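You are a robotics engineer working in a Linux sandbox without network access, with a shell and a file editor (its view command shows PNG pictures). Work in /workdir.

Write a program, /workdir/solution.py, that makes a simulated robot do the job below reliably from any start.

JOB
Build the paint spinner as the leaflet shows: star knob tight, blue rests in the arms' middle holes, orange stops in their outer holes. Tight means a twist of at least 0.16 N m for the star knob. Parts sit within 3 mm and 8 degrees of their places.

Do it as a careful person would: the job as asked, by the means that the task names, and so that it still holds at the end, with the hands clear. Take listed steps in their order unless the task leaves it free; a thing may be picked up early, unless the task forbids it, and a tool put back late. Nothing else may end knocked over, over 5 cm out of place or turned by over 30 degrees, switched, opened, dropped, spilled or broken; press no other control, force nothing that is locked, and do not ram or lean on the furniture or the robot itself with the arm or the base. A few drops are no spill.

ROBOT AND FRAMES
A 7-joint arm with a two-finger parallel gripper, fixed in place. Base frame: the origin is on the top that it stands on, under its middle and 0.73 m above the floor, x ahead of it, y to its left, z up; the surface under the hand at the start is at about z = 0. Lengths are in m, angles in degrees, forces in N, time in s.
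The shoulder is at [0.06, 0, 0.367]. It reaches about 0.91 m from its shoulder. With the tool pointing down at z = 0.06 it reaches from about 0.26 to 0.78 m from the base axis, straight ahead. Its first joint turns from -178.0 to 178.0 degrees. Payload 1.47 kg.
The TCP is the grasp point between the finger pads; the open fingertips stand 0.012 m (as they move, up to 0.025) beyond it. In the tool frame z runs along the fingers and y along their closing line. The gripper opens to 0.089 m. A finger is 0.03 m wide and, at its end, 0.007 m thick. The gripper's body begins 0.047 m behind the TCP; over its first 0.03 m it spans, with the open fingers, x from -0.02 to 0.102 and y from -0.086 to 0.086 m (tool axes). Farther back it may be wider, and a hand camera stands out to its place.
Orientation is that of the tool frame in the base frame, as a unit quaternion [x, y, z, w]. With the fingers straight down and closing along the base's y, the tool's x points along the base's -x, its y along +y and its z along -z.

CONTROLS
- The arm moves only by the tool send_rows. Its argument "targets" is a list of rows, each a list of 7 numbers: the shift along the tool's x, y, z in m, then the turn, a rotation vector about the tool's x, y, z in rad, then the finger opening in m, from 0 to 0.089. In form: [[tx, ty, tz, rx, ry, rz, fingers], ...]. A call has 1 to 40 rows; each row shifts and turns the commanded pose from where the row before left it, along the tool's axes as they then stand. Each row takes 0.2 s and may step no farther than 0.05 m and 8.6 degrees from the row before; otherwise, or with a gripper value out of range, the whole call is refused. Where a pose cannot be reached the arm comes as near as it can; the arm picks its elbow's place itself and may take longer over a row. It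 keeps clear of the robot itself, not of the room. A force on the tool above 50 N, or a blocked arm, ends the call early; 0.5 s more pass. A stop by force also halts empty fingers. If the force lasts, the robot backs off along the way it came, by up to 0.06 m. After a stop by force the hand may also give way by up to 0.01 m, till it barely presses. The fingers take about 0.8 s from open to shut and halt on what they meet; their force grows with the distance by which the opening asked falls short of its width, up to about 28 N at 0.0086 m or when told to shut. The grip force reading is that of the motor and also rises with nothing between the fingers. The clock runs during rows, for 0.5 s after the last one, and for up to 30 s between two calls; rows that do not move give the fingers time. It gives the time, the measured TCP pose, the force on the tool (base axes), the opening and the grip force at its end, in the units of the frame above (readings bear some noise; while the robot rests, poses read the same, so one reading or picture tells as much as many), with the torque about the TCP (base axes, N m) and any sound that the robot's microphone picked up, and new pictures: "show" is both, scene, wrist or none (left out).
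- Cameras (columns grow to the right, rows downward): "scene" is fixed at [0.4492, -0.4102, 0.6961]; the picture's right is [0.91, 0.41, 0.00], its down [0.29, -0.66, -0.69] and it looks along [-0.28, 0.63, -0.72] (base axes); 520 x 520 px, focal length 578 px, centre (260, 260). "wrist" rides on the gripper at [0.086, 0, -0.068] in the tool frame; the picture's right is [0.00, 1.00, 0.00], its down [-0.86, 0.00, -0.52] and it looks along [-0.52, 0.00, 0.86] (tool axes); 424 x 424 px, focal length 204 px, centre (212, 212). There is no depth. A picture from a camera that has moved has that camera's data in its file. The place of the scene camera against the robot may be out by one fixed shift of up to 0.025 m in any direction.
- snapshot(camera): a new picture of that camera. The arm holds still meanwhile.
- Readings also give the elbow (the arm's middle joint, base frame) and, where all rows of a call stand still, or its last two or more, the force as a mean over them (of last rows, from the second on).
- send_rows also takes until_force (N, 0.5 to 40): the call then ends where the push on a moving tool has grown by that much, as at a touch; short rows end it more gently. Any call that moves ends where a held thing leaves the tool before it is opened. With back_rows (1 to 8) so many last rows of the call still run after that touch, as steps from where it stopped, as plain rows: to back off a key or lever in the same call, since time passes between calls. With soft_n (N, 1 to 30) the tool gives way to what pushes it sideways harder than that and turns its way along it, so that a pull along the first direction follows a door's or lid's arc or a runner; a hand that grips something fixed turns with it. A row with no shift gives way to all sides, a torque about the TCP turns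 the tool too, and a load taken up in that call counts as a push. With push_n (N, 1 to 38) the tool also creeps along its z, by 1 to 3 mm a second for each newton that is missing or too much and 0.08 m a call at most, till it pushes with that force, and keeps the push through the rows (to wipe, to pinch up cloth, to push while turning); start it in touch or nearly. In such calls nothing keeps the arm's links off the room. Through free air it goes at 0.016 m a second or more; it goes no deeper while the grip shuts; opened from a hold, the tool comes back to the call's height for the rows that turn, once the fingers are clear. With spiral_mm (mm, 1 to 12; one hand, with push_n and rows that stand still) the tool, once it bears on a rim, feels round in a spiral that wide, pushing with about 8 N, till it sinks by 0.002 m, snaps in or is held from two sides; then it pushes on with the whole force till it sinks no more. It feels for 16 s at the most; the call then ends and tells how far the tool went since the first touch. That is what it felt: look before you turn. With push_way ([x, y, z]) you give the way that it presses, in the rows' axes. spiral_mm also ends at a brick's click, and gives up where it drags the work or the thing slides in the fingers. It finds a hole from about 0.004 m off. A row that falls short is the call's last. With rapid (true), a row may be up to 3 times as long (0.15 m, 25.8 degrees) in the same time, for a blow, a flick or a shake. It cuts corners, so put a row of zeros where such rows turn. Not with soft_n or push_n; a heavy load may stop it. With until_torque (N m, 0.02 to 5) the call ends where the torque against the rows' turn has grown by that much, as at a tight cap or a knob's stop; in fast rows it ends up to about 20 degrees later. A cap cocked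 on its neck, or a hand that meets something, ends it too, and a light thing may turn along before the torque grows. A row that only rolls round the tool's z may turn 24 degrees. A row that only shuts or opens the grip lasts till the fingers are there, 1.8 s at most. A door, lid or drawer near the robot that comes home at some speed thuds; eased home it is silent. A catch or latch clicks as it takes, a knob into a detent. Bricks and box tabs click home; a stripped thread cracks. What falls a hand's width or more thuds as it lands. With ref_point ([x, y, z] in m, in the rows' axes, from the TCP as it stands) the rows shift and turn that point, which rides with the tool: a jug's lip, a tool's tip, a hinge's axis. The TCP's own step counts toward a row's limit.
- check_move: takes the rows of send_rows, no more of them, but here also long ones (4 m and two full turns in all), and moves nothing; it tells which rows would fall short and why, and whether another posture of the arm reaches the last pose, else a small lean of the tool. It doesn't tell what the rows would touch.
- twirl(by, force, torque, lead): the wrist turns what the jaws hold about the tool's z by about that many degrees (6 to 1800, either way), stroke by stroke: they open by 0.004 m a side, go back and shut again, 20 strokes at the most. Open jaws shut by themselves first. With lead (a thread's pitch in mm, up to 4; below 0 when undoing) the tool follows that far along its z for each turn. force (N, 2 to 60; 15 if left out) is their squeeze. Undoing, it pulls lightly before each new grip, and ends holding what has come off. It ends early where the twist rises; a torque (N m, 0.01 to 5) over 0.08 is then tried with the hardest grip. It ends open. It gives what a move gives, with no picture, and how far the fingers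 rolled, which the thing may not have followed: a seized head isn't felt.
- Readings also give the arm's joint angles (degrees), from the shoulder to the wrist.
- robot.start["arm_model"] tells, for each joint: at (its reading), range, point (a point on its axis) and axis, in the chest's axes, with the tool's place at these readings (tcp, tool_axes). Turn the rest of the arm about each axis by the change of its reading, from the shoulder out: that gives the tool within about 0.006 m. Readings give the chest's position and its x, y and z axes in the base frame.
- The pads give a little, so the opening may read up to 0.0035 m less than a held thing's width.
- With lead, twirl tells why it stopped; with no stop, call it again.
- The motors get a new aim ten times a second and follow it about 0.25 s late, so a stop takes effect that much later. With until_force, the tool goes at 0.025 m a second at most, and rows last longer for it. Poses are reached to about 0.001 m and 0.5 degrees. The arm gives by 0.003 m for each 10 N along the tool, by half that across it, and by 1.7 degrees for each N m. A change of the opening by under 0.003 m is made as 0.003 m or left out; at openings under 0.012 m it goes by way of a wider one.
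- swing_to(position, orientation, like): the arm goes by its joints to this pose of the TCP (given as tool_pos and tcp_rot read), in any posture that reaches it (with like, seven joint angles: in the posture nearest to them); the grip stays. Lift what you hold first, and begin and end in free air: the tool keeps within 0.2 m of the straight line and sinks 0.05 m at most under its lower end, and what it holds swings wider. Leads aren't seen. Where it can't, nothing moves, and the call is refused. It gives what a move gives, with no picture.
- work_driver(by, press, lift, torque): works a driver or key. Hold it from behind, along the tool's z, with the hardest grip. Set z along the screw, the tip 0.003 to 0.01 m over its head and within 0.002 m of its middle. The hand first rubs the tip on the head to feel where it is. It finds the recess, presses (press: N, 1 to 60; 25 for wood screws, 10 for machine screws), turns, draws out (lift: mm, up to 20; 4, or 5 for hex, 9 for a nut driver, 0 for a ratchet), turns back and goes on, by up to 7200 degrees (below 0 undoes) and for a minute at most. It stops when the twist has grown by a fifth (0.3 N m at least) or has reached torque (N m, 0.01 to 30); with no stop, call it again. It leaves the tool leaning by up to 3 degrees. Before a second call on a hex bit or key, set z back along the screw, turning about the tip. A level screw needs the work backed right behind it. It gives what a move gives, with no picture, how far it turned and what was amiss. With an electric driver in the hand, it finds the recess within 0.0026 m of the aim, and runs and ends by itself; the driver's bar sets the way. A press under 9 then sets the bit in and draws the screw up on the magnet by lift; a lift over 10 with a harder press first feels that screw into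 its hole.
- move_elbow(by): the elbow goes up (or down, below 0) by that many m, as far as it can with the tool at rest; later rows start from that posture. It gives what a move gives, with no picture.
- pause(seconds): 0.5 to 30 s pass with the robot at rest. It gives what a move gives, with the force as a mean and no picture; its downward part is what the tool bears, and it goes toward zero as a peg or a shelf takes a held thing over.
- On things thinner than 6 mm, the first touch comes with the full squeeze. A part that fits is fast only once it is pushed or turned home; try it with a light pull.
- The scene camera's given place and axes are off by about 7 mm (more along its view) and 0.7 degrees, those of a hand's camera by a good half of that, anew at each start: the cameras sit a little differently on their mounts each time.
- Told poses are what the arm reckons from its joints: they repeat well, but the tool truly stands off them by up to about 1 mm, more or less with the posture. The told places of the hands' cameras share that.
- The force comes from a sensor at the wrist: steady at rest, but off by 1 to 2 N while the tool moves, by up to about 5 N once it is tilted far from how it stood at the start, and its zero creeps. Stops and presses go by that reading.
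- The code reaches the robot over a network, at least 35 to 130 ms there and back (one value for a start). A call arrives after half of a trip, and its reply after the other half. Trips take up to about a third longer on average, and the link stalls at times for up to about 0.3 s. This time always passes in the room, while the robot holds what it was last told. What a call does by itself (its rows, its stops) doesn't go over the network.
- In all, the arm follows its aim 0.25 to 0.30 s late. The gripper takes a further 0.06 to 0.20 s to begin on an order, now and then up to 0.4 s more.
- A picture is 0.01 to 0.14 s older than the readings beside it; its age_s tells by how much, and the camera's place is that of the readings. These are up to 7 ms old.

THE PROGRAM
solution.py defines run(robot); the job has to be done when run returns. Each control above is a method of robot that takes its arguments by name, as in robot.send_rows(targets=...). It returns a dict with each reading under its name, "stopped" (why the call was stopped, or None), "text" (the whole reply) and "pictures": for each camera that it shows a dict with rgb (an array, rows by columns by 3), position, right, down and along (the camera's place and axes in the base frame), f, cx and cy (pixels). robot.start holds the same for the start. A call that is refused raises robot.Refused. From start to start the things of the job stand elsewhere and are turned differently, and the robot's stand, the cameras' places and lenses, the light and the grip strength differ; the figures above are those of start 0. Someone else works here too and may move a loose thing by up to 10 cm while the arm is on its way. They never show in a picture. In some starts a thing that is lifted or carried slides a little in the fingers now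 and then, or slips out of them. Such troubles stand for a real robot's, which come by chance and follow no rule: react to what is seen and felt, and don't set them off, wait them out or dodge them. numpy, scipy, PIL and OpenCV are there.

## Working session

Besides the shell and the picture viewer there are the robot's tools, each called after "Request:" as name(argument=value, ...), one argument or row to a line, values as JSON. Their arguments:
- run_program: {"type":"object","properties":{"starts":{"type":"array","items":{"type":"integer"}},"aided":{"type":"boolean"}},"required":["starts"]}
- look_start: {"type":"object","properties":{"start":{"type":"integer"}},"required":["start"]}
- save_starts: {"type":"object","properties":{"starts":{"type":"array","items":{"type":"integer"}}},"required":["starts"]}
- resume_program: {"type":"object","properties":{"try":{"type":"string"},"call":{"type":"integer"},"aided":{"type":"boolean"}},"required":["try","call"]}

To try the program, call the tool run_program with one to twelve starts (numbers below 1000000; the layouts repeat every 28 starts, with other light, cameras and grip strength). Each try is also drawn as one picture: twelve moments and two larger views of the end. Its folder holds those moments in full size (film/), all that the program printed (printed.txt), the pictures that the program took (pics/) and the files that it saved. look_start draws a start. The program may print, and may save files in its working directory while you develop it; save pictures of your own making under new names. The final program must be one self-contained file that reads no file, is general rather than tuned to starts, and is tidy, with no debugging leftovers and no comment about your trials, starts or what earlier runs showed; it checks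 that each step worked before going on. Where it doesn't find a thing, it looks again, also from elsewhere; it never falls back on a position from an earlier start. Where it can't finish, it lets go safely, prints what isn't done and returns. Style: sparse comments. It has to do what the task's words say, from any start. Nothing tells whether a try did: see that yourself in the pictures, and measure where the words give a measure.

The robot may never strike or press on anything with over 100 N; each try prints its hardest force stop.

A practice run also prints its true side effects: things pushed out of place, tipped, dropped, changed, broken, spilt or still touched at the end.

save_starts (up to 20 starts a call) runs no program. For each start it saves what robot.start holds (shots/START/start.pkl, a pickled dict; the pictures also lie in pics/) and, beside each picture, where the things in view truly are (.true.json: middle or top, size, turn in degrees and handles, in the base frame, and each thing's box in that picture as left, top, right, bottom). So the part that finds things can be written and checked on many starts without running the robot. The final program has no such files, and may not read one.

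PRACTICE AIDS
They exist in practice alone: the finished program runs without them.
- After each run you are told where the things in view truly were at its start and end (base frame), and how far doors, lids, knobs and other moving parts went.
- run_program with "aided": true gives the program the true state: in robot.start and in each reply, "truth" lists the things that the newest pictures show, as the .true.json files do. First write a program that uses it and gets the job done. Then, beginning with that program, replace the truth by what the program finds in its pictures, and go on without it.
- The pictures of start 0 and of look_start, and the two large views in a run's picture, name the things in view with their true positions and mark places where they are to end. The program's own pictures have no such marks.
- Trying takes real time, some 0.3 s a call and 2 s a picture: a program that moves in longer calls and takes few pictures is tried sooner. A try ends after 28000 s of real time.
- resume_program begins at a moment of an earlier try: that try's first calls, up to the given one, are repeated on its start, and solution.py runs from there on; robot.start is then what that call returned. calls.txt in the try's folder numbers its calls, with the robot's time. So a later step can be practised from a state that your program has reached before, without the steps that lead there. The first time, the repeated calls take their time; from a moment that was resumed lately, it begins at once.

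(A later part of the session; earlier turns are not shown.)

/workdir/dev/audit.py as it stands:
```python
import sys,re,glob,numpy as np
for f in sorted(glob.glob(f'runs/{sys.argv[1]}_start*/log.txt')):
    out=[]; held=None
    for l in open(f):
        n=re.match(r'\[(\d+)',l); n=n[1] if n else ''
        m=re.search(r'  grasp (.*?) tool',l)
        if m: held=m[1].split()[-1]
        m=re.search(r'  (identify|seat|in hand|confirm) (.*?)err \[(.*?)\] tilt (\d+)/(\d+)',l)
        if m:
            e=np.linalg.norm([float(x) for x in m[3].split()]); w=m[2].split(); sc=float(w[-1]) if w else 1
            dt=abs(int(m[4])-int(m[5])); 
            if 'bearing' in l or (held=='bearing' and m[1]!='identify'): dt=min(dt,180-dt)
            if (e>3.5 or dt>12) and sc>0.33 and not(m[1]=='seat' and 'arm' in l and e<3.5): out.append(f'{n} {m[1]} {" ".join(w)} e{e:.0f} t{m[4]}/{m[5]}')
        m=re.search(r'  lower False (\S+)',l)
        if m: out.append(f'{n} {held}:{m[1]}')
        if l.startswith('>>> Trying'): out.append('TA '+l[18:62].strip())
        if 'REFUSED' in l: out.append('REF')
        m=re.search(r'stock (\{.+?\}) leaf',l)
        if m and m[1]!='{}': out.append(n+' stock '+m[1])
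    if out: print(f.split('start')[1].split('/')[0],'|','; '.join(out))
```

Request:
run_program(
  starts=[99,100,101,102,103,104,105,106,107,108,109,110],
  aided=true,
)

```text
start 99: the program ran to its end; ended at 904 s after 562 calls; force stops 0; side effects: none; picture: runs/048_start99/film.png
truly, at the start (base frame, m): spinner foot middle [0.226, 0.184, 0.043], turned -45.0 degrees; thrust bearing middle [0.149, 0.379, 0.013], turned -55.0 degrees; spinner hub middle [0.089, 0.329, 0.024], turned -49.0 degrees; spinner arm middle [0.015, 0.427, 0.015], turned 41.0 degrees; spinner arm middle [0.052, 0.385, 0.015], turned 41.0 degrees; blue canvas rest middle [0.356, -0.076, 0.017], turned 33.0 degrees; blue canvas rest middle [0.403, -0.033, 0.017], turned 47.0 degrees; blue canvas rest middle [0.367, 0.065, 0.027], turned -41.0 degrees; blue canvas rest middle [0.432, 0.121, 0.012], turned -66.0 degrees; orange canvas stop middle [0.342, -0.04, 0.034], turned -41.0 degrees; orange canvas stop middle [0.373, -0.004, 0.034], turned -41.0 degrees; orange canvas stop middle [0.405, 0.032, 0.034], turned -41.0 degrees; orange canvas stop middle [0.437, 0.068, 0.034], turned -41.0 degrees; star knob middle [0.201, 0.423, 0.02], turned -153.0 degrees; peg board middle [0.37, 0.03, 0.011], turned -41.0 degrees; red tea towel middle [0.56, -0.097, 0.019], its own corners [[0.561, -0.046, 0.001], [0.475, -0.085, 0.024], [0.479, -0.14, 0.003], [0.655, -0.185, 0.001]], 33% lying open
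truly, at the end (base frame, m): spinner foot middle [0.255, 0.213, 0.043], turned -44.0 degrees; spinner hub middle [0.255, 0.213, 0.052], turned -119.0 degrees; spinner arm middle [0.255, 0.213, 0.065], turned 60.0 degrees; spinner arm middle [0.255, 0.213, 0.065], turned -29.0 degrees; blue canvas rest middle [0.295, 0.282, 0.077], turned 154.0 degrees; blue canvas rest middle [0.186, 0.251, 0.077], turned -108.0 degrees; blue canvas rest middle [0.216, 0.144, 0.077], turned 28.0 degrees; blue canvas rest middle [0.325, 0.174, 0.077], turned 140.0 degrees; orange canvas stop middle [0.31, 0.308, 0.084], turned 16.0 degrees; orange canvas stop middle [0.351, 0.16, 0.084], turned -67.0 degrees; orange canvas stop middle [0.201, 0.118, 0.084], turned 24.0 degrees; orange canvas stop middle [0.16, 0.266, 0.084], turned 92.0 degrees; star knob middle [0.255, 0.213, 0.085], turned -178.0 degrees; spinner leaflet middle [0.493, 0.341, 0.133], turned -49.0 degrees; peg board middle [0.37, 0.03, 0.011], turned -41.0 degrees; spinner parts board middle [0.06, 0.376, 0.004], turned -49.0 degrees
Trying again: the arm stopped on its way: stopped in row 2: the held thing left the tool; the commanded pose is now the measured one
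The paint spinner is built.
END calls 562 pictures 113

start 100: the program ran to its end; ended at 1010 s after 584 calls; force stops 0; side effects: none; picture: runs/048_start100/film.png
truly, at the start (base frame, m): spinner foot middle [0.33, 0.29, 0.043], turned 0.0 degrees; thrust bearing middle [0.125, 0.445, 0.013], turned -93.0 degrees; spinner hub middle [0.19, 0.329, 0.022], turned -147.0 degrees; spinner arm middle [0.019, 0.324, 0.015], turned 87.0 degrees; spinner arm middle [0.074, 0.321, 0.015], turned 87.0 degrees; blue canvas rest middle [0.611, 0.189, 0.017], turned -15.0 degrees; blue canvas rest middle [0.52, 0.246, 0.027], turned 0.0 degrees; blue canvas rest middle [0.52, 0.294, 0.027], turned 0.0 degrees; blue canvas rest middle [0.48, 0.36, 0.017], turned 52.0 degrees; orange canvas stop middle [0.57, 0.198, 0.034], turned 0.0 degrees; orange canvas stop middle [0.57, 0.246, 0.034], turned 0.0 degrees; orange canvas stop middle [0.57, 0.294, 0.034], turned 0.0 degrees; orange canvas stop middle [0.57, 0.342, 0.034], turned 0.0 degrees; star knob middle [0.246, 0.421, 0.012], turned 176.0 degrees; peg board middle [0.545, 0.27, 0.011], turned 0.0 degrees
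truly, at the end (base frame, m): spinner foot middle [0.38, 0.27, 0.043], turned -5.0 degrees; spinner hub middle [0.38, 0.27, 0.052], turned -117.0 degrees; spinner arm middle [0.38, 0.27, 0.065], turned 63.0 degrees; spinner arm middle [0.38, 0.27, 0.065], turned -26.0 degrees; blue canvas rest middle [0.416, 0.341, 0.077], turned 46.0 degrees; blue canvas rest middle [0.451, 0.234, 0.077], turned -50.0 degrees; blue canvas rest middle [0.344, 0.199, 0.077], turned 35.0 degrees; blue canvas rest middle [0.309, 0.305, 0.077], turned 23.0 degrees; orange canvas stop middle [0.331, 0.172, 0.084], turned 28.0 degrees; orange canvas stop middle [0.478, 0.221, 0.084], turned -92.0 degrees; orange canvas stop middle [0.282, 0.318, 0.084], turned -65.0 degrees; orange canvas stop middle [0.43, 0.368, 0.084], turned 25.0 degrees; star knob middle [0.38, 0.27, 0.085], turned -145.0 degrees; peg board middle [0.545, 0.27, 0.011], turned 0.0 degrees; spinner parts board middle [0.086, 0.32, 0.004], turned -3.0 degrees; spinner leaflet middle [0.427, 0.599, 0.133], turned 2.0 degrees
The paint spinner is built.
END calls 584 pictures 106

start 101: the program ran to its end; ended at 898 s after 543 calls; force stops 0; side effects: none; picture: runs/048_start101/film.png
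truly, at the start (base frame, m): spinner foot middle [0.226, 0.184, 0.043], turned -45.0 degrees; thrust bearing middle [0.026, 0.25, 0.013], turned -45.0 degrees; spinner hub middle [0.112, 0.286, 0.024], turned 132.0 degrees; spinner arm middle [0.069, 0.49, 0.015], turned 33.0 degrees; spinner arm middle [0.04, 0.364, 0.015], turned 45.0 degrees; blue canvas rest middle [0.288, -0.064, 0.017], turned 49.0 degrees; blue canvas rest middle [0.33, 0.025, 0.027], turned -49.0 degrees; blue canvas rest middle [0.367, 0.057, 0.027], turned -49.0 degrees; blue canvas rest middle [0.403, 0.088, 0.027], turned -49.0 degrees; orange canvas stop middle [0.327, -0.044, 0.034], turned -49.0 degrees; orange canvas stop middle [0.363, -0.013, 0.034], turned -49.0 degrees; orange canvas stop middle [0.399, 0.019, 0.034], turned -49.0 degrees; orange canvas stop middle [0.383, 0.126, 0.024], turned -1.0 degrees; star knob middle [0.16, 0.338, 0.02], turned 14.0 degrees; spinner leaflet middle [0.483, 0.36, 0.133], turned -42.0 degrees; peg board middle [0.365, 0.022, 0.011], turned -49.0 degrees
truly, at the end (base frame, m): spinner foot middle [0.275, 0.161, 0.043], turned -46.0 degrees; spinner hub middle [0.275, 0.161, 0.052], turned 127.0 degrees; spinner arm middle [0.275, 0.161, 0.065], turned 37.0 degrees; spinner arm middle [0.275, 0.161, 0.065], turned -53.0 degrees; blue canvas rest middle [0.338, 0.209, 0.077], turned 70.0 degrees; blue canvas rest middle [0.227, 0.225, 0.077], turned 161.0 degrees; blue canvas rest middle [0.211, 0.113, 0.077], turned 14.0 degrees; blue canvas rest middle [0.323, 0.097, 0.077], turned -86.0 degrees; orange canvas stop middle [0.362, 0.227, 0.084], turned -1.0 degrees; orange canvas stop middle [0.34, 0.073, 0.084], turned -103.0 degrees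; orange canvas stop middle [0.209, 0.249, 0.084], turned 70.0 degrees; orange canvas stop middle [0.187, 0.095, 0.084], turned 11.0 degrees; star knob middle [0.275, 0.161, 0.085], turned -22.0 degrees; peg board middle [0.365, 0.022, 0.011], turned -49.0 degrees; red tea towel middle [0.56, -0.097, 0.019], its own corners [[0.561, -0.046, 0.001], [0.475, -0.085, 0.024], [0.479, -0.14, 0.003], [0.655, -0.185, 0.001]], 33% lying open; spinner leaflet middle [0.483, 0.36, 0.133], turned -42.0 degrees
Trying again: the fingers missed the foot
Trying again: the arm stopped on its way: stopped in row 2: the held thing left the tool; the commanded pose is now the measured one
The paint spinner is built.
END calls 543 pictures 110

start 102: the program ran to its end; ended at 823 s after 487 calls; force stops 0; side effects: none; picture: runs/048_start102/film.png
truly, at the start (base frame, m): spinner foot middle [0.226, 0.184, 0.043], turned -45.0 degrees; spinner hub middle [0.098, 0.323, 0.024], turned 144.0 degrees; spinner arm middle [0.016, 0.414, 0.015], turned 41.0 degrees; spinner arm middle [0.052, 0.372, 0.015], turned 41.0 degrees; blue canvas rest middle [0.285, 0.005, 0.027], turned -54.0 degrees; blue canvas rest middle [0.323, 0.033, 0.027], turned -54.0 degrees; blue canvas rest middle [0.362, 0.061, 0.027], turned -54.0 degrees; blue canvas rest middle [0.52, 0.122, 0.011], turned -43.0 degrees; orange canvas stop middle [0.314, -0.036, 0.034], turned -54.0 degrees; orange canvas stop middle [0.353, -0.007, 0.034], turned -54.0 degrees; orange canvas stop middle [0.392, 0.021, 0.034], turned -54.0 degrees; orange canvas stop middle [0.43, 0.049, 0.034], turned -54.0 degrees; star knob middle [0.216, 0.387, 0.02], turned -116.0 degrees; spinner leaflet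 middle [0.473, 0.354, 0.133], turned -41.0 degrees; spinner parts board middle [0.06, 0.363, 0.004], turned -49.0 degrees; peg board middle [0.357, 0.027, 0.011], turned -54.0 degrees
truly, at the end (base frame, m): spinner foot middle [0.3, 0.228, 0.043], turned -48.0 degrees; spinner hub middle [0.3, 0.228, 0.052], turned 104.0 degrees; spinner arm middle [0.301, 0.228, 0.065], turned 13.0 degrees; spinner arm middle [0.3, 0.228, 0.065], turned 104.0 degrees; blue canvas rest middle [0.378, 0.247, 0.077], turned -15.0 degrees; blue canvas rest middle [0.282, 0.305, 0.077], turned 63.0 degrees; blue canvas rest middle [0.319, 0.15, 0.077], turned 70.0 degrees; blue canvas rest middle [0.223, 0.209, 0.077], turned 95.0 degrees; orange canvas stop middle [0.408, 0.254, 0.084], turned -29.0 degrees; orange canvas stop middle [0.275, 0.334, 0.084], turned 49.0 degrees; orange canvas stop middle [0.194, 0.202, 0.084], turned -38.0 degrees; orange canvas stop middle [0.326, 0.121, 0.084], turned 37.0 degrees; star knob middle [0.3, 0.228, 0.085], turned -159.0 degrees; peg board middle [0.357, 0.027, 0.011], turned -54.0 degrees; spinner parts board middle [0.06, 0.363, 0.004], turned -49.0 degrees; spinner leaflet middle [0.473, 0.354, 0.133], turned -41.0 degrees
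Trying again: the fingers missed the foot
The paint spinner is built.
END calls 487 pictures 98

start 103: the program ran to its end; ended at 914 s after 518 calls; force stops 0; side effects: none; picture: runs/048_start103/film.png
truly, at the start (base frame, m): spinner foot middle [0.226, 0.184, 0.043], turned -45.0 degrees; thrust bearing middle [0.043, 0.251, 0.013], turned -41.0 degrees; spinner hub middle [0.16, 0.363, 0.024], turned -21.0 degrees; spinner arm middle [0.007, 0.402, 0.015], turned 49.0 degrees; spinner arm middle [0.049, 0.365, 0.015], turned 49.0 degrees; blue canvas rest middle [0.285, 0.008, 0.027], turned -53.0 degrees; blue canvas rest middle [0.323, 0.037, 0.027], turned -53.0 degrees; blue canvas rest middle [0.361, 0.066, 0.027], turned -53.0 degrees; blue canvas rest middle [0.399, 0.096, 0.027], turned -53.0 degrees; orange canvas stop middle [0.315, -0.032, 0.034], turned -53.0 degrees; orange canvas stop middle [0.353, -0.002, 0.034], turned -53.0 degrees; orange canvas stop middle [0.391, 0.027, 0.034], turned -53.0 degrees; orange canvas stop middle [0.429, 0.056, 0.034], turned -53.0 degrees; star knob middle [0.228, 0.41, 0.015], turned 130.0 degrees; spinner parts board middle [0.058, 0.357, 0.004], turned -41.0 degrees; yellow t-shirt middle [-0.054, 0.575, 0.031], its own corners (two of the hem, then the upper outer ends) [[-0.084, 0.589, 0.009], [-0.071, 0.566, 0.001], [-0.073, 0.472, 0.001], [-0.002, 0.664, 0.002]], the middle of its top edge [-0.011, 0.556, 0.002], 21% lying open
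truly, at the end (base frame, m): spinner foot middle [0.255, 0.213, 0.043], turned -45.0 degrees; spinner hub middle [0.255, 0.213, 0.052], turned -30.0 degrees; spinner arm middle [0.255, 0.213, 0.065], turned 59.0 degrees; spinner arm middle [0.255, 0.213, 0.065], turned -30.0 degrees; blue canvas rest middle [0.296, 0.282, 0.077], turned 33.0 degrees; blue canvas rest middle [0.324, 0.173, 0.077], turned -75.0 degrees; blue canvas rest middle [0.215, 0.145, 0.077], turned 32.0 degrees; blue canvas rest middle [0.187, 0.254, 0.077], turned 112.0 degrees; orange canvas stop middle [0.312, 0.308, 0.084], turned 14.0 degrees; orange canvas stop middle [0.35, 0.157, 0.084], turned -87.0 degrees; orange canvas stop middle [0.199, 0.119, 0.084], turned -4.0 degrees; orange canvas stop middle [0.161, 0.269, 0.084], turned 86.0 degrees; star knob middle [0.255, 0.213, 0.085], turned 0.0 degrees; spinner leaflet middle [0.494, 0.312, 0.133], turned -50.0 degrees; spinner parts board middle [0.058, 0.357, 0.004], turned -41.0 degrees; peg board middle [0.356, 0.032, 0.011], turned -52.0 degrees
The paint spinner is built.
END calls 518 pictures 100

start 104: the program ran to its end; ended at 993 s after 580 calls; force stops 0; side effects: none; picture: runs/048_start104/film.png
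truly, at the start (base frame, m): spinner foot middle [0.29, -0.43, 0.043], turned -90.0 degrees; thrust bearing middle [0.192, -0.221, 0.013], turned -91.0 degrees; spinner hub middle [0.289, -0.224, 0.024], turned 163.0 degrees; spinner arm middle [0.284, -0.096, 0.015], turned -1.0 degrees; spinner arm middle [0.283, -0.152, 0.015], turned -1.0 degrees; blue canvas rest middle [0.175, -0.581, 0.011], turned -162.0 degrees; blue canvas rest middle [0.246, -0.62, 0.027], turned -90.0 degrees; blue canvas rest middle [0.304, -0.713, 0.017], turned 112.0 degrees; blue canvas rest middle [0.378, -0.702, 0.017], turned -66.0 degrees; orange canvas stop middle [0.198, -0.67, 0.034], turned -90.0 degrees; orange canvas stop middle [0.246, -0.67, 0.034], turned -90.0 degrees; orange canvas stop middle [0.294, -0.67, 0.034], turned -90.0 degrees; orange canvas stop middle [0.378, -0.659, 0.024], turned -157.0 degrees; star knob middle [0.377, -0.299, 0.012], turned -108.0 degrees; peg board middle [0.27, -0.645, 0.011], turned -90.0 degrees; spinner leaflet middle [0.576, -0.431, 0.133], turned -98.0 degrees
truly, at the end (base frame, m): spinner foot middle [0.29, -0.43, 0.043], turned -90.0 degrees; spinner hub middle [0.29, -0.43, 0.052], turned 178.0 degrees; spinner arm middle [0.29, -0.43, 0.065], turned -92.0 degrees; spinner arm middle [0.29, -0.43, 0.065], turned -2.0 degrees; blue canvas rest middle [0.288, -0.51, 0.077], turned 72.0 degrees; blue canvas rest middle [0.293, -0.351, 0.077], turned -112.0 degrees; blue canvas rest middle [0.211, -0.427, 0.077], turned -174.0 degrees; blue canvas rest middle [0.37, -0.433, 0.077], turned -3.0 degrees; orange canvas stop middle [0.287, -0.541, 0.084], turned -155.0 degrees; orange canvas stop middle [0.295, -0.321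, 0.084], turned -153.0 degrees; orange canvas stop middle [0.181, -0.426, 0.084], turned -50.0 degrees; orange canvas stop middle [0.4, -0.434, 0.084], turned -54.0 degrees; star knob middle [0.29, -0.43, 0.085], turned -118.0 degrees; peg board middle [0.27, -0.645, 0.011], turned -90.0 degrees; spinner leaflet middle [0.576, -0.431, 0.133], turned -98.0 degrees; spinner parts board middle [0.283, -0.164, 0.004], turned -91.0 degrees
Trying again: the arm stopped on its way: the held thing left the tool; the commanded pose is now the measured one
Trying again: no loose blue rest is to be seen
The paint spinner is built.
END calls 580 pictures 122

start 105: the program ran to its end; ended at 930 s after 547 calls; force stops 0; side effects: none; picture: runs/048_start105/film.png
truly, at the start (base frame, m): spinner foot middle [0.226, 0.184, 0.043], turned -45.0 degrees; thrust bearing middle [0.038, 0.245, 0.013], turned -39.0 degrees; spinner hub middle [0.087, 0.309, 0.024], turned -39.0 degrees; spinner arm middle [0.008, 0.417, 0.015], turned 50.0 degrees; spinner arm middle [0.041, 0.359, 0.015], turned 51.0 degrees; blue canvas rest middle [0.299, -0.02, 0.027], turned -43.0 degrees; blue canvas rest middle [0.332, 0.015, 0.027], turned -43.0 degrees; blue canvas rest middle [0.365, 0.05, 0.027], turned -43.0 degrees; blue canvas rest middle [0.469, 0.026, 0.017], turned -92.0 degrees; orange canvas stop middle [0.335, -0.055, 0.034], turned -43.0 degrees; orange canvas stop middle [0.368, -0.02, 0.034], turned -43.0 degrees; orange canvas stop middle [0.401, 0.015, 0.034], turned -43.0 degrees; orange canvas stop middle [0.434, 0.05, 0.034], turned -43.0 degrees; star knob middle [0.164, 0.429, 0.02], turned 173.0 degrees; spinner leaflet middle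 [0.441, 0.353, 0.133], turned -44.0 degrees; spinner parts board middle [0.05, 0.352, 0.004], turned -39.0 degrees
truly, at the end (base frame, m): spinner foot middle [0.246, 0.221, 0.043], turned -45.0 degrees; spinner hub middle [0.246, 0.221, 0.052], turned -117.0 degrees; spinner arm middle [0.246, 0.221, 0.065], turned 63.0 degrees; spinner arm middle [0.246, 0.221, 0.065], turned -27.0 degrees; blue canvas rest middle [0.317, 0.185, 0.077], turned -63.0 degrees; blue canvas rest middle [0.175, 0.258, 0.077], turned 114.0 degrees; blue canvas rest middle [0.21, 0.15, 0.077], turned 40.0 degrees; blue canvas rest middle [0.282, 0.292, 0.077], turned -156.0 degrees; orange canvas stop middle [0.344, 0.171, 0.084], turned -75.0 degrees; orange canvas stop middle [0.149, 0.271, 0.084], turned 114.0 degrees; orange canvas stop middle [0.296, 0.319, 0.084], turned 18.0 degrees; orange canvas stop middle [0.196, 0.123, 0.084], turned 15.0 degrees; star knob middle [0.246, 0.221, 0.085], turned -12.0 degrees; spinner leaflet middle [0.441, 0.353, 0.133], turned -44.0 degrees; spinner parts board middle [0.05, 0.352, 0.004], turned -39.0 degrees; peg board middle [0.367, 0.015, 0.011], turned -43.0 degrees
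Trying again: the fingers missed the star knob
Trying again: the star knob is not where it was
The paint spinner is built.
END calls 547 pictures 112

start 106: the program ran to its end; ended at 970 s after 571 calls; force stops 0; side effects: none; picture: runs/048_start106/film.png
truly, at the start (base frame, m): spinner foot middle [0.226, 0.184, 0.043], turned -45.0 degrees; spinner hub middle [0.098, 0.307, 0.024], turned -21.0 degrees; spinner arm middle [-0.001, 0.403, 0.015], turned 42.0 degrees; spinner arm middle [0.037, 0.361, 0.015], turned 42.0 degrees; blue canvas rest middle [0.252, 0.0, 0.017], turned 43.0 degrees; blue canvas rest middle [0.395, -0.046, 0.017], turned 145.0 degrees; blue canvas rest middle [0.363, 0.052, 0.027], turned -45.0 degrees; blue canvas rest middle [0.403, 0.143, 0.017], turned -46.0 degrees; orange canvas stop middle [0.304, -0.086, 0.01], turned -57.0 degrees; orange canvas stop middle [0.365, -0.017, 0.034], turned -45.0 degrees; orange canvas stop middle [0.399, 0.017, 0.034], turned -45.0 degrees; orange canvas stop middle [0.433, 0.051, 0.034], turned -45.0 degrees; star knob middle [0.183, 0.369, 0.02], turned -51.0 degrees; spinner leaflet middle [0.349, 0.449, 0.133], turned -42.0 degrees; spinner parts board middle [0.045, 0.352, 0.004], turned -48.0 degrees; peg board middle [0.364, 0.018, 0.011], turned -45.0 degrees
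truly, at the end (base frame, m): spinner foot middle [0.249, 0.223, 0.043], turned -45.0 degrees; spinner hub middle [0.249, 0.223, 0.052], turned -22.0 degrees; spinner arm middle [0.249, 0.223, 0.065], turned 69.0 degrees; spinner arm middle [0.249, 0.223, 0.065], turned -22.0 degrees; blue canvas rest middle [0.323, 0.194, 0.077], turned 4.0 degrees; blue canvas rest middle [0.278, 0.298, 0.077], turned -96.0 degrees; blue canvas rest middle [0.175, 0.253, 0.077], turned -65.0 degrees; blue canvas rest middle [0.22, 0.149, 0.077], turned 24.0 degrees; orange canvas stop middle [0.351, 0.183, 0.084], turned -47.0 degrees; orange canvas stop middle [0.289, 0.326, 0.084], turned 21.0 degrees; orange canvas stop middle [0.147, 0.264, 0.084], turned 113.0 degrees; orange canvas stop middle [0.208, 0.121, 0.084], turned 22.0 degrees; star knob middle [0.249, 0.223, 0.085], turned -70.0 degrees; spinner leaflet middle [0.349, 0.449, 0.133], turned -42.0 degrees; peg board middle [0.364, 0.018, 0.011], turned -45.0 degrees; spinner parts board middle [0.045, 0.352, 0.004], turned -48.0 degrees
Trying again: the fingers met something on their way to the bearing
Trying again: the bearing is not where it was
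The paint spinner is built.
END calls 571 pictures 113

start 107: the program ran to its end; ended at 842 s after 514 calls; force stops 0; side effects: none; picture: runs/048_start107/film.png
truly, at the start (base frame, m): spinner foot middle [0.226, 0.184, 0.043], turned -45.0 degrees; thrust bearing middle [0.107, 0.296, 0.013], turned 42.0 degrees; spinner hub middle [0.215, 0.427, 0.022], turned -27.0 degrees; spinner arm middle [0.014, 0.453, 0.013], turned -135.0 degrees; spinner arm middle [0.059, 0.373, 0.015], turned 45.0 degrees; blue canvas rest middle [0.261, -0.031, 0.017], turned -79.0 degrees; blue canvas rest middle [0.33, 0.018, 0.027], turned -45.0 degrees; blue canvas rest middle [0.461, 0.042, 0.025], turned 130.0 degrees; blue canvas rest middle [0.432, 0.102, 0.017], turned 155.0 degrees; orange canvas stop middle [0.331, -0.051, 0.034], turned -45.0 degrees; orange canvas stop middle [0.365, -0.017, 0.034], turned -45.0 degrees; orange canvas stop middle [0.399, 0.017, 0.034], turned -45.0 degrees; orange canvas stop middle [0.372, 0.12, 0.024], turned -168.0 degrees; star knob middle [0.163, 0.381, 0.02], turned -45.0 degrees; spinner leaflet middle [0.458, 0.395, 0.133], turned -45.0 degrees; peg board middle [0.364, 0.018, 0.011], turned -45.0 degrees
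truly, at the end (base frame, m): spinner foot middle [0.236, 0.221, 0.043], turned -44.0 degrees; spinner hub middle [0.235, 0.221, 0.052], turned 153.0 degrees; spinner arm middle [0.235, 0.221, 0.065], turned 63.0 degrees; spinner arm middle [0.235, 0.221, 0.065], turned -27.0 degrees; blue canvas rest middle [0.199, 0.15, 0.077], turned -56.0 degrees; blue canvas rest middle [0.164, 0.257, 0.077], turned 78.0 degrees; blue canvas rest middle [0.271, 0.293, 0.077], turned -149.0 degrees; blue canvas rest middle [0.306, 0.185, 0.077], turned 82.0 degrees; orange canvas stop middle [0.285, 0.319, 0.084], turned 26.0 degrees; orange canvas stop middle [0.333, 0.171, 0.084], turned -73.0 degrees; orange canvas stop middle [0.137, 0.271, 0.084], turned 99.0 degrees; orange canvas stop middle [0.186, 0.123, 0.084], turned -108.0 degrees; star knob middle [0.236, 0.221, 0.085], turned -70.0 degrees; peg board middle [0.364, 0.018, 0.011], turned -45.0 degrees; spinner leaflet middle [0.458, 0.395, 0.133], turned -45.0 degrees; spinner parts board middle [0.067, 0.364, 0.004], turned -45.0 degrees
The paint spinner is built.
END calls 514 pictures 100

start 108: the program ran to its end; ended at 843 s after 494 calls; force stops 0; side effects: none; picture: runs/048_start108/film.png
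truly, at the start (base frame, m): spinner foot middle [0.226, 0.184, 0.043], turned -45.0 degrees; thrust bearing middle [0.038, 0.253, 0.013], turned -41.0 degrees; spinner hub middle [0.109, 0.299, 0.024], turned -58.0 degrees; spinner arm middle [0.002, 0.403, 0.015], turned 49.0 degrees; spinner arm middle [0.044, 0.367, 0.015], turned 49.0 degrees; blue canvas rest middle [0.356, -0.076, 0.017], turned 54.0 degrees; blue canvas rest middle [0.33, 0.018, 0.027], turned -45.0 degrees; blue canvas rest middle [0.363, 0.052, 0.027], turned -45.0 degrees; blue canvas rest middle [0.42, 0.102, 0.025], turned 44.0 degrees; orange canvas stop middle [0.331, -0.051, 0.034], turned -45.0 degrees; orange canvas stop middle [0.365, -0.017, 0.034], turned -45.0 degrees; orange canvas stop middle [0.399, 0.017, 0.034], turned -45.0 degrees; orange canvas stop middle [0.38, 0.13, 0.024], turned -18.0 degrees; star knob middle [0.242, 0.386, 0.012], turned -91.0 degrees; spinner leaflet middle [0.419, 0.424, 0.133], turned -46.0 degrees; spinner parts board middle [0.053, 0.359, 0.004], turned -41.0 degrees
truly, at the end (base frame, m): spinner foot middle [0.249, 0.223, 0.043], turned -45.0 degrees; spinner hub middle [0.249, 0.223, 0.052], turned -110.0 degrees; spinner arm middle [0.249, 0.223, 0.065], turned 69.0 degrees; spinner arm middle [0.249, 0.223, 0.065], turned -20.0 degrees; blue canvas rest middle [0.323, 0.195, 0.077], turned 80.0 degrees; blue canvas rest middle [0.277, 0.298, 0.077], turned 37.0 degrees; blue canvas rest middle [0.174, 0.251, 0.077], turned -55.0 degrees; blue canvas rest middle [0.221, 0.149, 0.077], turned 82.0 degrees; orange canvas stop middle [0.288, 0.326, 0.084], turned 27.0 degrees; orange canvas stop middle [0.351, 0.185, 0.084],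 turned -59.0 degrees; orange canvas stop middle [0.145, 0.261, 0.084], turned 107.0 degrees; orange canvas stop middle [0.21, 0.12, 0.084], turned 69.0 degrees; star knob middle [0.249, 0.223, 0.085], turned -118.0 degrees; spinner leaflet middle [0.419, 0.424, 0.133], turned -46.0 degrees; spinner parts board middle [0.053, 0.359, 0.004], turned -41.0 degrees; peg board middle [0.364, 0.018, 0.011], turned -45.0 degrees
The paint spinner is built.
END calls 494 pictures 94

start 109: the program ran to its end; ended at 804 s after 482 calls; force stops 0; side effects: none; picture: runs/048_start109/film.png
truly, at the start (base frame, m): spinner foot middle [0.226, 0.184, 0.043], turned -45.0 degrees; thrust bearing middle [0.017, 0.275, 0.013], turned -47.0 degrees; spinner hub middle [0.073, 0.332, 0.024], turned -47.0 degrees; spinner arm middle [-0.004, 0.428, 0.015], turned 43.0 degrees; spinner arm middle [0.034, 0.387, 0.015], turned 43.0 degrees; blue canvas rest middle [0.243, -0.015, 0.017], turned 142.0 degrees; blue canvas rest middle [0.33, 0.018, 0.027], turned -45.0 degrees; blue canvas rest middle [0.363, 0.052, 0.027], turned -45.0 degrees; blue canvas rest middle [0.397, 0.086, 0.027], turned -45.0 degrees; orange canvas stop middle [0.331, -0.051, 0.034], turned -45.0 degrees; orange canvas stop middle [0.365, -0.017, 0.034], turned -45.0 degrees; orange canvas stop middle [0.399, 0.017, 0.034], turned -45.0 degrees; orange canvas stop middle [0.433, 0.051, 0.034], turned -45.0 degrees; star knob middle [0.17, 0.433, 0.02], turned 115.0 degrees; spinner leaflet middle [0.391, 0.471, 0.133], turned -45.0 degrees; spinner parts board middle [0.042, 0.379, 0.004], turned -47.0 degrees
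truly, at the end (base frame, m): spinner foot middle [0.253, 0.21, 0.043], turned -45.0 degrees; spinner hub middle [0.252, 0.209, 0.052], turned -120.0 degrees; spinner arm middle [0.252, 0.209, 0.065], turned 61.0 degrees; spinner arm middle [0.252, 0.21, 0.065], turned -30.0 degrees; blue canvas rest middle [0.292, 0.279, 0.077], turned -175.0 degrees; blue canvas rest middle [0.321, 0.17, 0.077], turned -59.0 degrees; blue canvas rest middle [0.183, 0.249, 0.077], turned 117.0 degrees; blue canvas rest middle [0.213, 0.139, 0.077], turned 37.0 degrees; orange canvas stop middle [0.306, 0.305, 0.084], turned 14.0 degrees; orange canvas stop middle [0.348, 0.155, 0.084], turned -78.0 degrees; orange canvas stop middle [0.157, 0.263, 0.084], turned 101.0 degrees; orange canvas stop middle [0.199, 0.114, 0.084], turned 4.0 degrees; star knob middle [0.253, 0.21, 0.085], turned 92.0 degrees; peg board middle [0.364, 0.018, 0.011], turned -45.0 degrees; spinner leaflet middle [0.391, 0.471, 0.133], turned -45.0 degrees; red tea towel middle [0.56, -0.097, 0.019], its own corners [[0.561, -0.046, 0.001], [0.475, -0.085, 0.024], [0.479, -0.14, 0.003], [0.655, -0.185, 0.001]], 33% lying open
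The paint spinner is built.
END calls 482 pictures 95

start 110: the program ran to its end; ended at 1350 s after 807 calls; force stops 0; side effects: none; picture: runs/048_start110/film.png
truly, at the start (base frame, m): spinner foot middle [0.226, 0.184, 0.043], turned -45.0 degrees; spinner hub middle [0.093, 0.313, 0.024], turned -50.0 degrees; spinner arm middle [0.021, 0.413, 0.015], turned 40.0 degrees; spinner arm middle [0.057, 0.371, 0.015], turned 40.0 degrees; blue canvas rest middle [0.314, -0.094, 0.017], turned 99.0 degrees; blue canvas rest middle [0.331, 0.013, 0.027], turned -42.0 degrees; blue canvas rest middle [0.436, 0.001, 0.017], turned -50.0 degrees; blue canvas rest middle [0.395, 0.084, 0.027], turned -42.0 degrees; orange canvas stop middle [0.336, -0.056, 0.034], turned -42.0 degrees; orange canvas stop middle [0.368, -0.02, 0.034], turned -42.0 degrees; orange canvas stop middle [0.4, 0.015, 0.034], turned -42.0 degrees; orange canvas stop middle [0.456, 0.109, 0.008], turned 132.0 degrees; star knob middle [0.177, 0.339, 0.02], turned 132.0 degrees; red tea towel middle [0.56, -0.097, 0.019], its own corners [[0.561, -0.046, 0.001], [0.475, -0.085, 0.024], [0.479, -0.14, 0.003], [0.655, -0.185, 0.001]], 33% lying open; peg board middle [0.366, 0.014, 0.011], turned -42.0 degrees; spinner leaflet middle [0.509, 0.278, 0.133], turned -48.0 degrees
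truly, at the end (base frame, m): spinner foot middle [0.256, 0.213, 0.043], turned -44.0 degrees; spinner hub middle [0.256, 0.214, 0.052], turned -119.0 degrees; spinner arm middle [0.257, 0.213, 0.065], turned 152.0 degrees; spinner arm middle [0.256, 0.213, 0.065], turned 62.0 degrees; blue canvas rest middle [0.294, 0.284, 0.077], turned 120.0 degrees; blue canvas rest middle [0.187, 0.251, 0.077], turned 109.0 degrees; blue canvas rest middle [0.327, 0.175, 0.077], turned 144.0 degrees; blue canvas rest middle [0.218, 0.143, 0.077], turned 4.0 degrees; orange canvas stop middle [0.353, 0.16, 0.084], turned -72.0 degrees; orange canvas stop middle [0.308, 0.31, 0.084], turned 18.0 degrees; orange canvas stop middle [0.16, 0.265, 0.084], turned 110.0 degrees; orange canvas stop middle [0.204, 0.116, 0.084], turned -69.0 degrees; star knob middle [0.256, 0.213, 0.085], turned 112.0 degrees; spinner leaflet middle [0.509, 0.278, 0.133], turned -48.0 degrees; spinner parts board middle [0.065, 0.362, 0.004], turned -50.0 degrees; peg board middle [0.365, 0.015, 0.011], turned -42.0 degrees
Trying again: no loose arm is to be seen
Trying again: no room to turn the arm over
Trying again: the arm stopped on its way: the held thing left the tool; the commanded pose is now the measured one
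Trying again: the arm is not where it was
Trying again: the orange stop does not go in
The paint spinner is built.
END calls 807 pictures 161
```

```bash
cd /workdir && python3 dev/audit.py 048; for s in 100 101 102; do echo "== $s"; grep -n "slid\|>>>\|grasp foot\|confirm.*43\.\]" runs/048_start$s/log.txt | cut -c1-170; done; echo == 110; grep -n "slid\|>>>\|MOUNTED\|stock\|lower\|turned\|put down\|brought" runs/048_start110/log.txt | cut -c1-150
```

```text
100 | 97 bearing:42.4
101 | TA the fingers missed the foot; TA the arm stopped on its way: stopped in row 2
102 | TA the fingers missed the foot
104 | TA the arm stopped on its way: the held thing l; 145 stock {'blue r': 2}; 310 rest:4.3; TA no loose blue rest is to be seen
105 | TA the fingers missed the star knob; TA the star knob is not where it was
106 | TA the fingers met something on their way to th; TA the bearing is not where it was; REF
110 | 19 stock {'arm': 0}; TA no loose arm is to be seen; TA no room to turn the arm over; 149 identify arm 2 0.35 e52 t177/180; REF; TA no loose arm is to be seen; REF; TA the arm stopped on its way: the held thing l; TA the arm is not where it was; REF; 593 stop:6.2; 607 stop:6.3; 622 stop:3.3; 637 stop:6.6; 652 stop:6.3; 658 in hand 0.68 e4 t8/8; 667 stop:6.7; TA the orange stop does not go in
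99 | TA the arm stopped on its way: stopped in row 2
== 100
159:>>> The paint spinner is built.
160:>>> END calls 584 pictures 106
== 101
7:[41 81s]  confirm err [ 0.1  0.2 -0.1] tilt 0/0 true [226. 184.  43.]
8:>>> Trying again: the fingers missed the foot
43:>>> Trying again: the arm stopped on its way: stopped in row 2: the held thing left the tool; the commanded pose is now the measured one
155:>>> The paint spinner is built.
156:>>> END calls 543 pictures 110
== 102
7:[41 81s]  confirm err [ 0.1 -0.9  0.7] tilt 0/0 true [226. 184.  43.]
8:>>> Trying again: the fingers missed the foot
146:>>> The paint spinner is built.
147:>>> END calls 487 pictures 98
== 110
3:[19 39s] stock {'arm': 0} leaflet 5 cloths 9
7:[36 94s]  slid [32.5 32.5  0. ] 0 err [30.3 29.6  0.5] tilt 0/0 true [226. 184.  43.]
14:[75 142s]  lower True -0.9 [0.3, -0.8, 0.0] [ 0. -0.  0.]
17:[82 151s] MOUNTED bearing
23:[111 189s]  lower True 1.1 [0.7, 0.7, 1.0] [ 0. -0.  0.]
26:[118 198s] MOUNTED hub
27:>>> Trying again: no loose arm is to be seen
32:[141 229s] stock {} leaflet 5 cloths 5
34:>>> Trying again: no room to turn the arm over
40:[178 317s]  turned over [-0.2, 0.2, 0.1] tool az -170 lean 0 side -0 grip [105.8   0.   38.2] pitch 0.8 w 0.0364
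46:[207 354s]  lower True -0.2 [-0.6, 0.2, 0.7] [ 0. -0.  0.]
49:[214 362s] MOUNTED arm
50:>>> Trying again: no loose arm is to be seen
55:[240 399s] stock {} leaflet 5 cloths 8
60:[272 467s]  turned over [-0.2, -0.1, 0.5] tool az -170 lean -0 side 0 grip [111.   -0.7  22.7] pitch -179.4 w 0.0364
65:>>> Trying again: the arm stopped on its way: the held thing left the tool; the commanded pose is now the measured one
70:[312 520s] stock {} leaflet 5 cloths 12
72:>>> Trying again: the arm is not where it was
77:[338 579s] stock {} leaflet 5 cloths 7
82:[363 635s]  put down tool az -170 lean -0 side -35 grip [-35.1  -7.   27.9] pitch -7.0 w 0.0355
83:[363 635s]  brought out arm
89:[389 669s]  lower True -0.1 [-0.3, -0.2, 1.2] [-0.  0.  0.]
92:[396 677s] MOUNTED arm
99:[423 711s]  lower True 7.2 [-0.1, -0.9, 0.6] [ 0. -0.  0.]
106:[436 887s] MOUNTED star knob
112:[459 918s]  lower True -0.5 [0.1, -0.3, 0.9] [ 0. -0.  0.]
115:[463 922s] MOUNTED blue rest
121:[489 960s]  lower True -0.1 [0.2, -0.3, 0.9] [-0.  0.  0.]
124:[493 963s] MOUNTED blue rest
130:[518 994s]  lower True -0.7 [-0.1, -0.1, 0.4] [0. 0. 0.]
133:[522 998s] MOUNTED blue rest
139:[549 1032s]  lower True -0.8 [-0.5, -1.0, 1.4] [ 0. -0.  0.]
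142:[553 1036s] MOUNTED blue rest
150:[593 1084s]  lower False 6.2 [-1.1, -0.4, 6.3] [-0.  0.  0.]
153:[607 1101s]  lower False 6.3 [-1.3, -0.5, 6.3] [-0.  0.  0.]
156:[622 1119s]  lower False 3.3 [-3.3, 0.7, 3.2] [-1.6  0.9  0. ]
159:[637 1136s]  lower False 6.6 [-1.3, -0.4, 5.7] [ 1.6 -0.9  0. ]
162:[652 1153s]  lower False 6.3 [-1.0, -0.5, 6.1] [-0.9 -1.6  0. ]
165:[667 1171s]  lower False 6.7 [-1.1, -0.2, 5.7] [0.9 1.6 0. ]
166:>>> Trying again: the orange stop does not go in
167:[679 1190s]  put down tool az 86 lean 23 side 0 grip [29.4  0.2 36.4] pitch -67.0 w 0.0248
173:[702 1220s]  lower True -0.0 [0.2, 0.0, 0.8] [-0.  0.  0.]
176:[706 1224s] MOUNTED orange stop
182:[728 1252s]  lower True -0.5 [0.0, -0.2, 1.0] [ 0. -0.  0.]
185:[732 1256s] MOUNTED orange stop
191:[760 1290s]  lower True -1.1 [0.0, -0.4, 0.6] [0. 0. 0.]
194:[764 1294s] MOUNTED orange stop
201:[792 1330s]  lower True -1.2 [0.1, 0.8, 3.4] [-0.  0.  0.]
204:[796 1334s] MOUNTED orange stop
216:>>> The paint spinner is built.
217:>>> END calls 807 pictures 161
```

```bash
cd /workdir && sed -n 1,84p runs/048_start110/log.txt | cut -c1-200; echo ...; sed -n 143,172p runs/048_start110/log.txt | cut -c1-200
```

```text
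[19 39s]  identify foot 2 0.41 err [-2.1 -1.4  0.2] tilt 0/0 true [226. 184.  43.]
[19 39s] camera [-4.2  3.8 -8. ] [-0.2 -0.1 -0. ]
[19 39s] stock {'arm': 0} leaflet 5 cloths 9
[23 68s]  spinner 2 True err [0.  0.2 0.4] tilt 0/0
[27 72s]  confirm err [-0.6 -0.1  0.5] tilt 0/0 true [226. 184.  43.]
[31 81s]  grasp foot tool az 135 lean -0 side -0 grip [-0.5  0.  72.9] pitch -0.0 w 0.012
[36 94s]  slid [32.5 32.5  0. ] 0 err [30.3 29.6  0.5] tilt 0/0 true [226. 184.  43.]
[40 98s]  spinner 2 True err [-0.7  0.6  0.5] tilt 0/0
[46 105s]  identify bearing 2 0.54 err [-0.2 -0.4 -0.5] tilt 0/0 true [ 21. 276.  13.]
[51 110s]  confirm err [-0.5 -0.3 -0.6] tilt 0/0 true [ 21. 276.  13.]
[58 119s]  grasp bearing tool az 92 lean -0 side -0 grip [-0.6  0.  26.5] pitch -0.0 w 0.0331
[64 125s]  in hand 0.69 err [-0.3  0.1 -0.9] tilt 1/0 tool az 45 lean 0 side 0 grip [-1.1 -0.2 27. ] pitch -0.1 w 0.0331
[64 125s]  spinner 1 True err [-0.5  0.8  0.3] tilt 0/0
[75 142s]  lower True -0.9 [0.3, -0.8, 0.0] [ 0. -0.  0.]
[82 151s]  spinner 2 True err [-0.9  0.5  0.5] tilt 0/0
[82 151s]  seat bearing -0.9 0.60 err [-0.9 -0.3 -0.4] tilt 0/0 true [257. 214.  31.]
[82 151s] MOUNTED bearing
[86 156s]  identify hub 2 0.56 err [-0.4  0.1 -0.6] tilt 0/0 yaw 0.3 true [ 93. 313.  24.]
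[90 159s]  confirm err [-1.   1.1  0.6] tilt 0/0 yaw 0.3 true [ 93. 313.  24.]
[95 167s]  grasp hub tool az 100 lean -0 side -0 grip [ 0.1  0.  25.2] pitch 0.0 w 0.0559
[101 173s]  in hand 0.68 err [1.  0.6 1.5] tilt 0/0 yaw 0.0 tool az 30 lean -0 side -0 grip [-0.2 -0.3 25.2] pitch 0.1 w 0.0559
[101 173s]  spinner 1 True err [-0.6  0.3  0.3] tilt 0/0
[111 189s]  lower True 1.1 [0.7, 0.7, 1.0] [ 0. -0.  0.]
[118 198s]  spinner 2 True err [-0.9  0.5  0.5] tilt 0/0
[118 198s]  seat hub -0.5 0.60 err [ 0.2  0.1 -0.4] tilt 0/0 yaw -0.1 true [256. 213.  52.]
[118 198s] MOUNTED hub
>>> Trying again: no loose arm is to be seen
[132 212s]  spinner 6 True err [-0.7  0.6  1.3] tilt 0/0|err [0.1 0.1 0.3] tilt 0/0 yaw -0.1
[137 221s]  spinner 2 True err [-0.8  0.8  0.7] tilt 0/0|err [-0.1  0.4 -0.1] tilt 0/0 yaw -0.1
[141 229s]  spinner 4 True err [-0.9  0.8  0.8] tilt 0/0|err [-0.   0.2 -0.5] tilt 0/0 yaw -0.0
[141 229s] inspected 0 0
[141 229s] stock {} leaflet 5 cloths 5
[145 249s]  identify arm 2 0.70 err [-0.2 -0.5 -0.4] tilt 180/180 yaw 0.3 true [ 57. 371.  15.]
>>> Trying again: no room to turn the arm over
[149 255s]  identify arm 2 0.35 err [-38.8 -33.9  -2. ] tilt 177/180 yaw 0.3 true [ 57. 371.  15.]
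[151 266s]  identify arm 3 0.51 err [-0.5 -0.3 -0.1] tilt 180/180 yaw 0.3 true [ 57. 371.  15.]
[155 272s]  confirm err [-0.5 -0.1 -0.1] tilt 180/180 yaw 0.4 true [ 57. 371.  15.]
[161 280s]  grasp arm tool az 40 lean -30 side 0 grip [-84.1   0.   68. ] pitch 150.0 w 0.0281
   REFUSED 165 swing_to it found no way there; nothing moved
[178 317s]  turned over [-0.2, 0.2, 0.1] tool az -170 lean 0 side -0 grip [105.8   0.   38.2] pitch 0.8 w 0.0364
[182 322s]  identify arm 2 0.72 err [ 0.  -0.5 -0.3] tilt 0/0 yaw 0.4 true [170. 403.  15.]
[186 327s]  confirm err [ 0.4 -0.  -0.1] tilt 0/0 yaw 0.5 true [170. 403.  15.]
[192 334s]  grasp arm tool az 10 lean 0 side -0 grip [44.9  0.  27.3] pitch 0.0 w 0.0281
[199 342s]  in hand 0.65 err [-0.3  0.8 -0.3] tilt 0/0 yaw 0.0 tool az 60 lean 0 side -0 grip [45.1 -0.2 27.1] pitch 0.0 w 0.0281
[199 342s]  spinner 1 True err [-0.9  0.7  0.3] tilt 0/0|err [-0.4  0.9  0.1] tilt 0/0 yaw 0.1
[207 354s]  lower True -0.2 [-0.6, 0.2, 0.7] [ 0. -0.  0.]
[214 362s]  spinner 2 True err [-0.7  0.3  0.5] tilt 0/0|err [-0.1  0.2 -0.2] tilt 0/0 yaw 0.1
[214 362s]  seat arm -0.5 0.65 err [-0.8  0.1 -0.1] tilt 0/0 yaw 0.0 true [257. 213.  65.]
[214 362s] MOUNTED arm
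>>> Trying again: no loose arm is to be seen
[231 379s]  spinner 8 True err [-0.5  0.6  1.2] tilt 0/0|err [-0.3  0.6  1.1] tilt 0/0 yaw -0.0
[236 391s]  spinner 2 True err [-0.7  0.5  0.4] tilt 0/0|err [-0.8  0.1 -0.1] tilt 0/0 yaw -0.0
[240 399s]  spinner 4 True err [-0.8  0.6  0.6] tilt 0/0|err [-0.8  0.1 -0.2] tilt 0/0 yaw -0.0
[240 399s] inspected 0 0
[240 399s] stock {} leaflet 5 cloths 8
[244 415s]  identify arm 2 0.67 err [-0.6 -0.8 -0.4] tilt 0/0 yaw 0.4 true [ 21. 414.  15.]
[248 422s]  confirm err [-0.4 -0.7 -0.2] tilt 0/0 yaw 0.4 true [ 21. 414.  15.]
[256 431s]  grasp arm tool az 40 lean -30 side -0 grip [-72.1   0.   80.1] pitch -30.0 w 0.0281
   REFUSED 259 swing_to it found no way there; nothing moved
[272 467s]  turned over [-0.2, -0.1, 0.5] tool az -170 lean -0 side 0 grip [111.   -0.7  22.7] pitch -179.4 w 0.0364
[276 472s]  identify arm 2 0.68 err [-0.4  0.2 -0.5] tilt 180/180 yaw 0.3 true [ 99. 392.  15.]
[280 477s]  confirm err [-0.2  0.5 -0.4] tilt 180/180 yaw 0.4 true [ 99. 392.  15.]
[284 484s]  grasp arm tool az 10 lean 0 side -0 grip [45.2  0.  13.3] pitch 180.0 w 0.0281
   stop 287 swing_to the held thing left the tool; the commanded pose i [-0.1, -0.1, 0.2] [0.0549, 0.3842, 0.0951]
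>>> Trying again: the arm stopped on its way: the held thing left the tool; the commanded pose is now the measured one
[303 502s]  spinner 7 True err [-0.9  0.7  0.3] tilt 0/0|err [-0.5  0.4  0.6] tilt 1/0 yaw -0.0
[308 512s]  spinner 2 True err [-0.9  0.5  0.6] tilt 0/0|err [-0.9  0.2  0. ] tilt 1/0 yaw 0.0
[312 520s]  spinner 4 True err [-0.8  0.6  0.6] tilt 0/0|err [-0.8  0.  -0.3] tilt 0/0 yaw 0.1
[312 520s] inspected 0 0
[312 520s] stock {} leaflet 5 cloths 12
[317 542s]  identify arm 2 0.07 err [ 328.4 -515.6  -57.3] tilt 98/0 yaw -8.7 true [257. 213.  65.]
>>> Trying again: the arm is not where it was
[330 563s]  spinner 6 True err [-0.5  0.6  1.5] tilt 0/0|err [-0.4  0.2  0.7] tilt 0/0 yaw 0.1
[334 570s]  spinner 2 True err [-1.   0.7  0.5] tilt 0/0|err [-1.   0.5  0.1] tilt 1/0 yaw -0.1
[338 579s]  spinner 4 True err [-0.9  0.7  0.5] tilt 0/0|err [-0.9  0.2 -0.3] tilt 1/0 yaw 0.1
[338 579s] inspected 0 0
[338 579s] stock {} leaflet 5 cloths 7
[342 600s]  identify arm 2 0.65 err [-0.3 -0.4 -0.4] tilt 90/90 yaw 0.0 true [ 95. 396.  22.]
[344 606s]  identify arm 3 0.67 err [-0.1 -0.3 -0.1] tilt 90/90 yaw 0.0 true [ 95. 396.  22.]
[348 611s]  confirm err [ 0.2 -0.2 -0.1] tilt 90/90 yaw -0.0 true [ 95. 396.  22.]
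[352 618s]  grasp arm tool az 21 lean -0 side -0 grip [-35.1  -7.   27.9] pitch -7.0 w 0.0139
[363 635s]  put down tool az -170 lean -0 side -35 grip [-35.1  -7.   27.9] pitch -7.0 w 0.0355
[363 635s]  brought out arm
[367 640s]  identify arm 2 0.68 err [-0.5  0.6 -0. ] tilt 180/180 yaw 0.4 true [ 30. 356.  15.]
...
[558 1043s]  identify orange stop 2 0.75 err [-0.4  0.  -0.3] tilt 90/90 true [456. 109.   8.]
[560 1045s]  identify orange stop 3 0.75 err [-0.4  0.1 -0.4] tilt 91/90 true [456. 109.   8.]
[564 1048s]  confirm err [-0.4  0.1 -0.7] tilt 91/90 true [456. 109.   8.]
[571 1057s]  grasp orange stop tool az -138 lean 16 side -0 grip [30.9  0.  31.2] pitch -75.0 w 0.0156
   REFUSED 574 swing_to it found no way there; nothing moved
[584 1073s]  in hand 0.66 err [-1.5  1.8 -0.1] tilt 1/0 tool az -29 lean -75 side -0 grip [30.8 -0.2 31.7] pitch -75.2 w 0.0156
[584 1073s]  spinner 1 True err [2.1 0.1 0.6] tilt 0/0|err [ 1.  -0.9  0.3] tilt 0/180 yaw 89.9|err [ 1.  -0.9  0.7] tilt 180/180 yaw 0.7
[593 1084s]  lower False 6.2 [-1.1, -0.4, 6.3] [-0.  0.  0.]
[599 1090s]  in hand 0.66 err [-1.9  1.3  0.8] tilt 0/1 tool az -30 lean -75 side 0 grip [30.6 -0.2 31.9] pitch -75.3 w 0.0156
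[599 1090s]  spinner 1 True err [ 2.7 -0.2  0.8] tilt 0/0|err [ 2.6 -1.2  0.2] tilt 0/180 yaw 88.5|err [ 2.4 -1.1  0.8] tilt 180/180 yaw -0.1
[607 1101s]  lower False 6.3 [-1.3, -0.5, 6.3] [-0.  0.  0.]
[613 1107s]  in hand 0.64 err [-1.5  1.6  0.9] tilt 0/1 tool az -29 lean -75 side -0 grip [30.5 -0.2 32.2] pitch -75.1 w 0.0156
[613 1107s]  spinner 1 True err [ 2.9 -0.3  1. ] tilt 0/0|err [ 2.9 -1.3  0.3] tilt 1/180 yaw 88.5|err [ 2.7 -1.3  1. ] tilt 180/180 yaw -0.0
[622 1119s]  lower False 3.3 [-3.3, 0.7, 3.2] [-1.6  0.9  0. ]
[628 1125s]  in hand 0.66 err [-1.7  1.7  0. ] tilt 0/1 tool az -30 lean -75 side 0 grip [30.4 -0.2 32.4] pitch -74.9 w 0.0156
[628 1125s]  spinner 1 True err [ 2.9 -0.5  0.9] tilt 0/0|err [ 1.9 -0.6  0.1] tilt 1/180 yaw 88.7|err [ 1.7 -0.5  0.2] tilt 180/180 yaw 0.0
[637 1136s]  lower False 6.6 [-1.3, -0.4, 5.7] [ 1.6 -0.9  0. ]
[643 1142s]  in hand 0.65 err [-2.4  1.9  1. ] tilt 0/1 tool az -30 lean -75 side 0 grip [30.3 -0.2 32.5] pitch -74.8 w 0.0156
[643 1142s]  spinner 1 True err [ 2.8 -0.6  1. ] tilt 0/0|err [ 2.8 -1.5  0.2] tilt 0/180 yaw 88.2|err [ 2.6 -1.5  0.7] tilt 180/180 yaw 0.3
[652 1153s]  lower False 6.3 [-1.0, -0.5, 6.1] [-0.9 -1.6  0. ]
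[658 1159s]  in hand 0.68 err [-3.4  2.3  0.5] tilt 8/8 tool az -30 lean -75 side 0 grip [29.4  0.2 36.4] pitch -67.0 w 0.0156
[658 1159s]  spinner 1 True err [ 3.  -0.6  0.8] tilt 0/0|err [ 2.9 -1.6 -0. ] tilt 0/180 yaw 88.5|err [ 2.6 -1.5  0.6] tilt 180/180 yaw 0.6
[667 1171s]  lower False 6.7 [-1.1, -0.2, 5.7] [0.9 1.6 0. ]
>>> Trying again: the orange stop does not go in
[679 1190s]  put down tool az 86 lean 23 side 0 grip [29.4  0.2 36.4] pitch -67.0 w 0.0248
[684 1196s]  identify orange stop 2 0.68 err [-0.2  1.  -1.1] tilt 0/0 true [336. -56.  34.]
[688 1200s]  confirm err [-0.3  0.8 -1. ] tilt 0/0 true [336. -56.  34.]
[693 1208s]  grasp orange stop tool az 1 lean -0 side 0 grip [ 0.1  0.  49.1] pitch 0.0 w 0.0156
[700 1215s]  in hand 0.49 err [-0.9  0.2 -1.4] tilt 1/0 tool az -29 lean -0 side -0 grip [-0.5 -0.2 49.2] pitch 0.6 w 0.0156
[700 1215s]  spinner 1 True err [0.1 0.8 0.4] tilt 0/0|err [-0.1 -0.4  0.4] tilt 1/180 yaw 89.4|err [-0.1 -0.2  0.5] tilt 180/180 yaw -0.1
```

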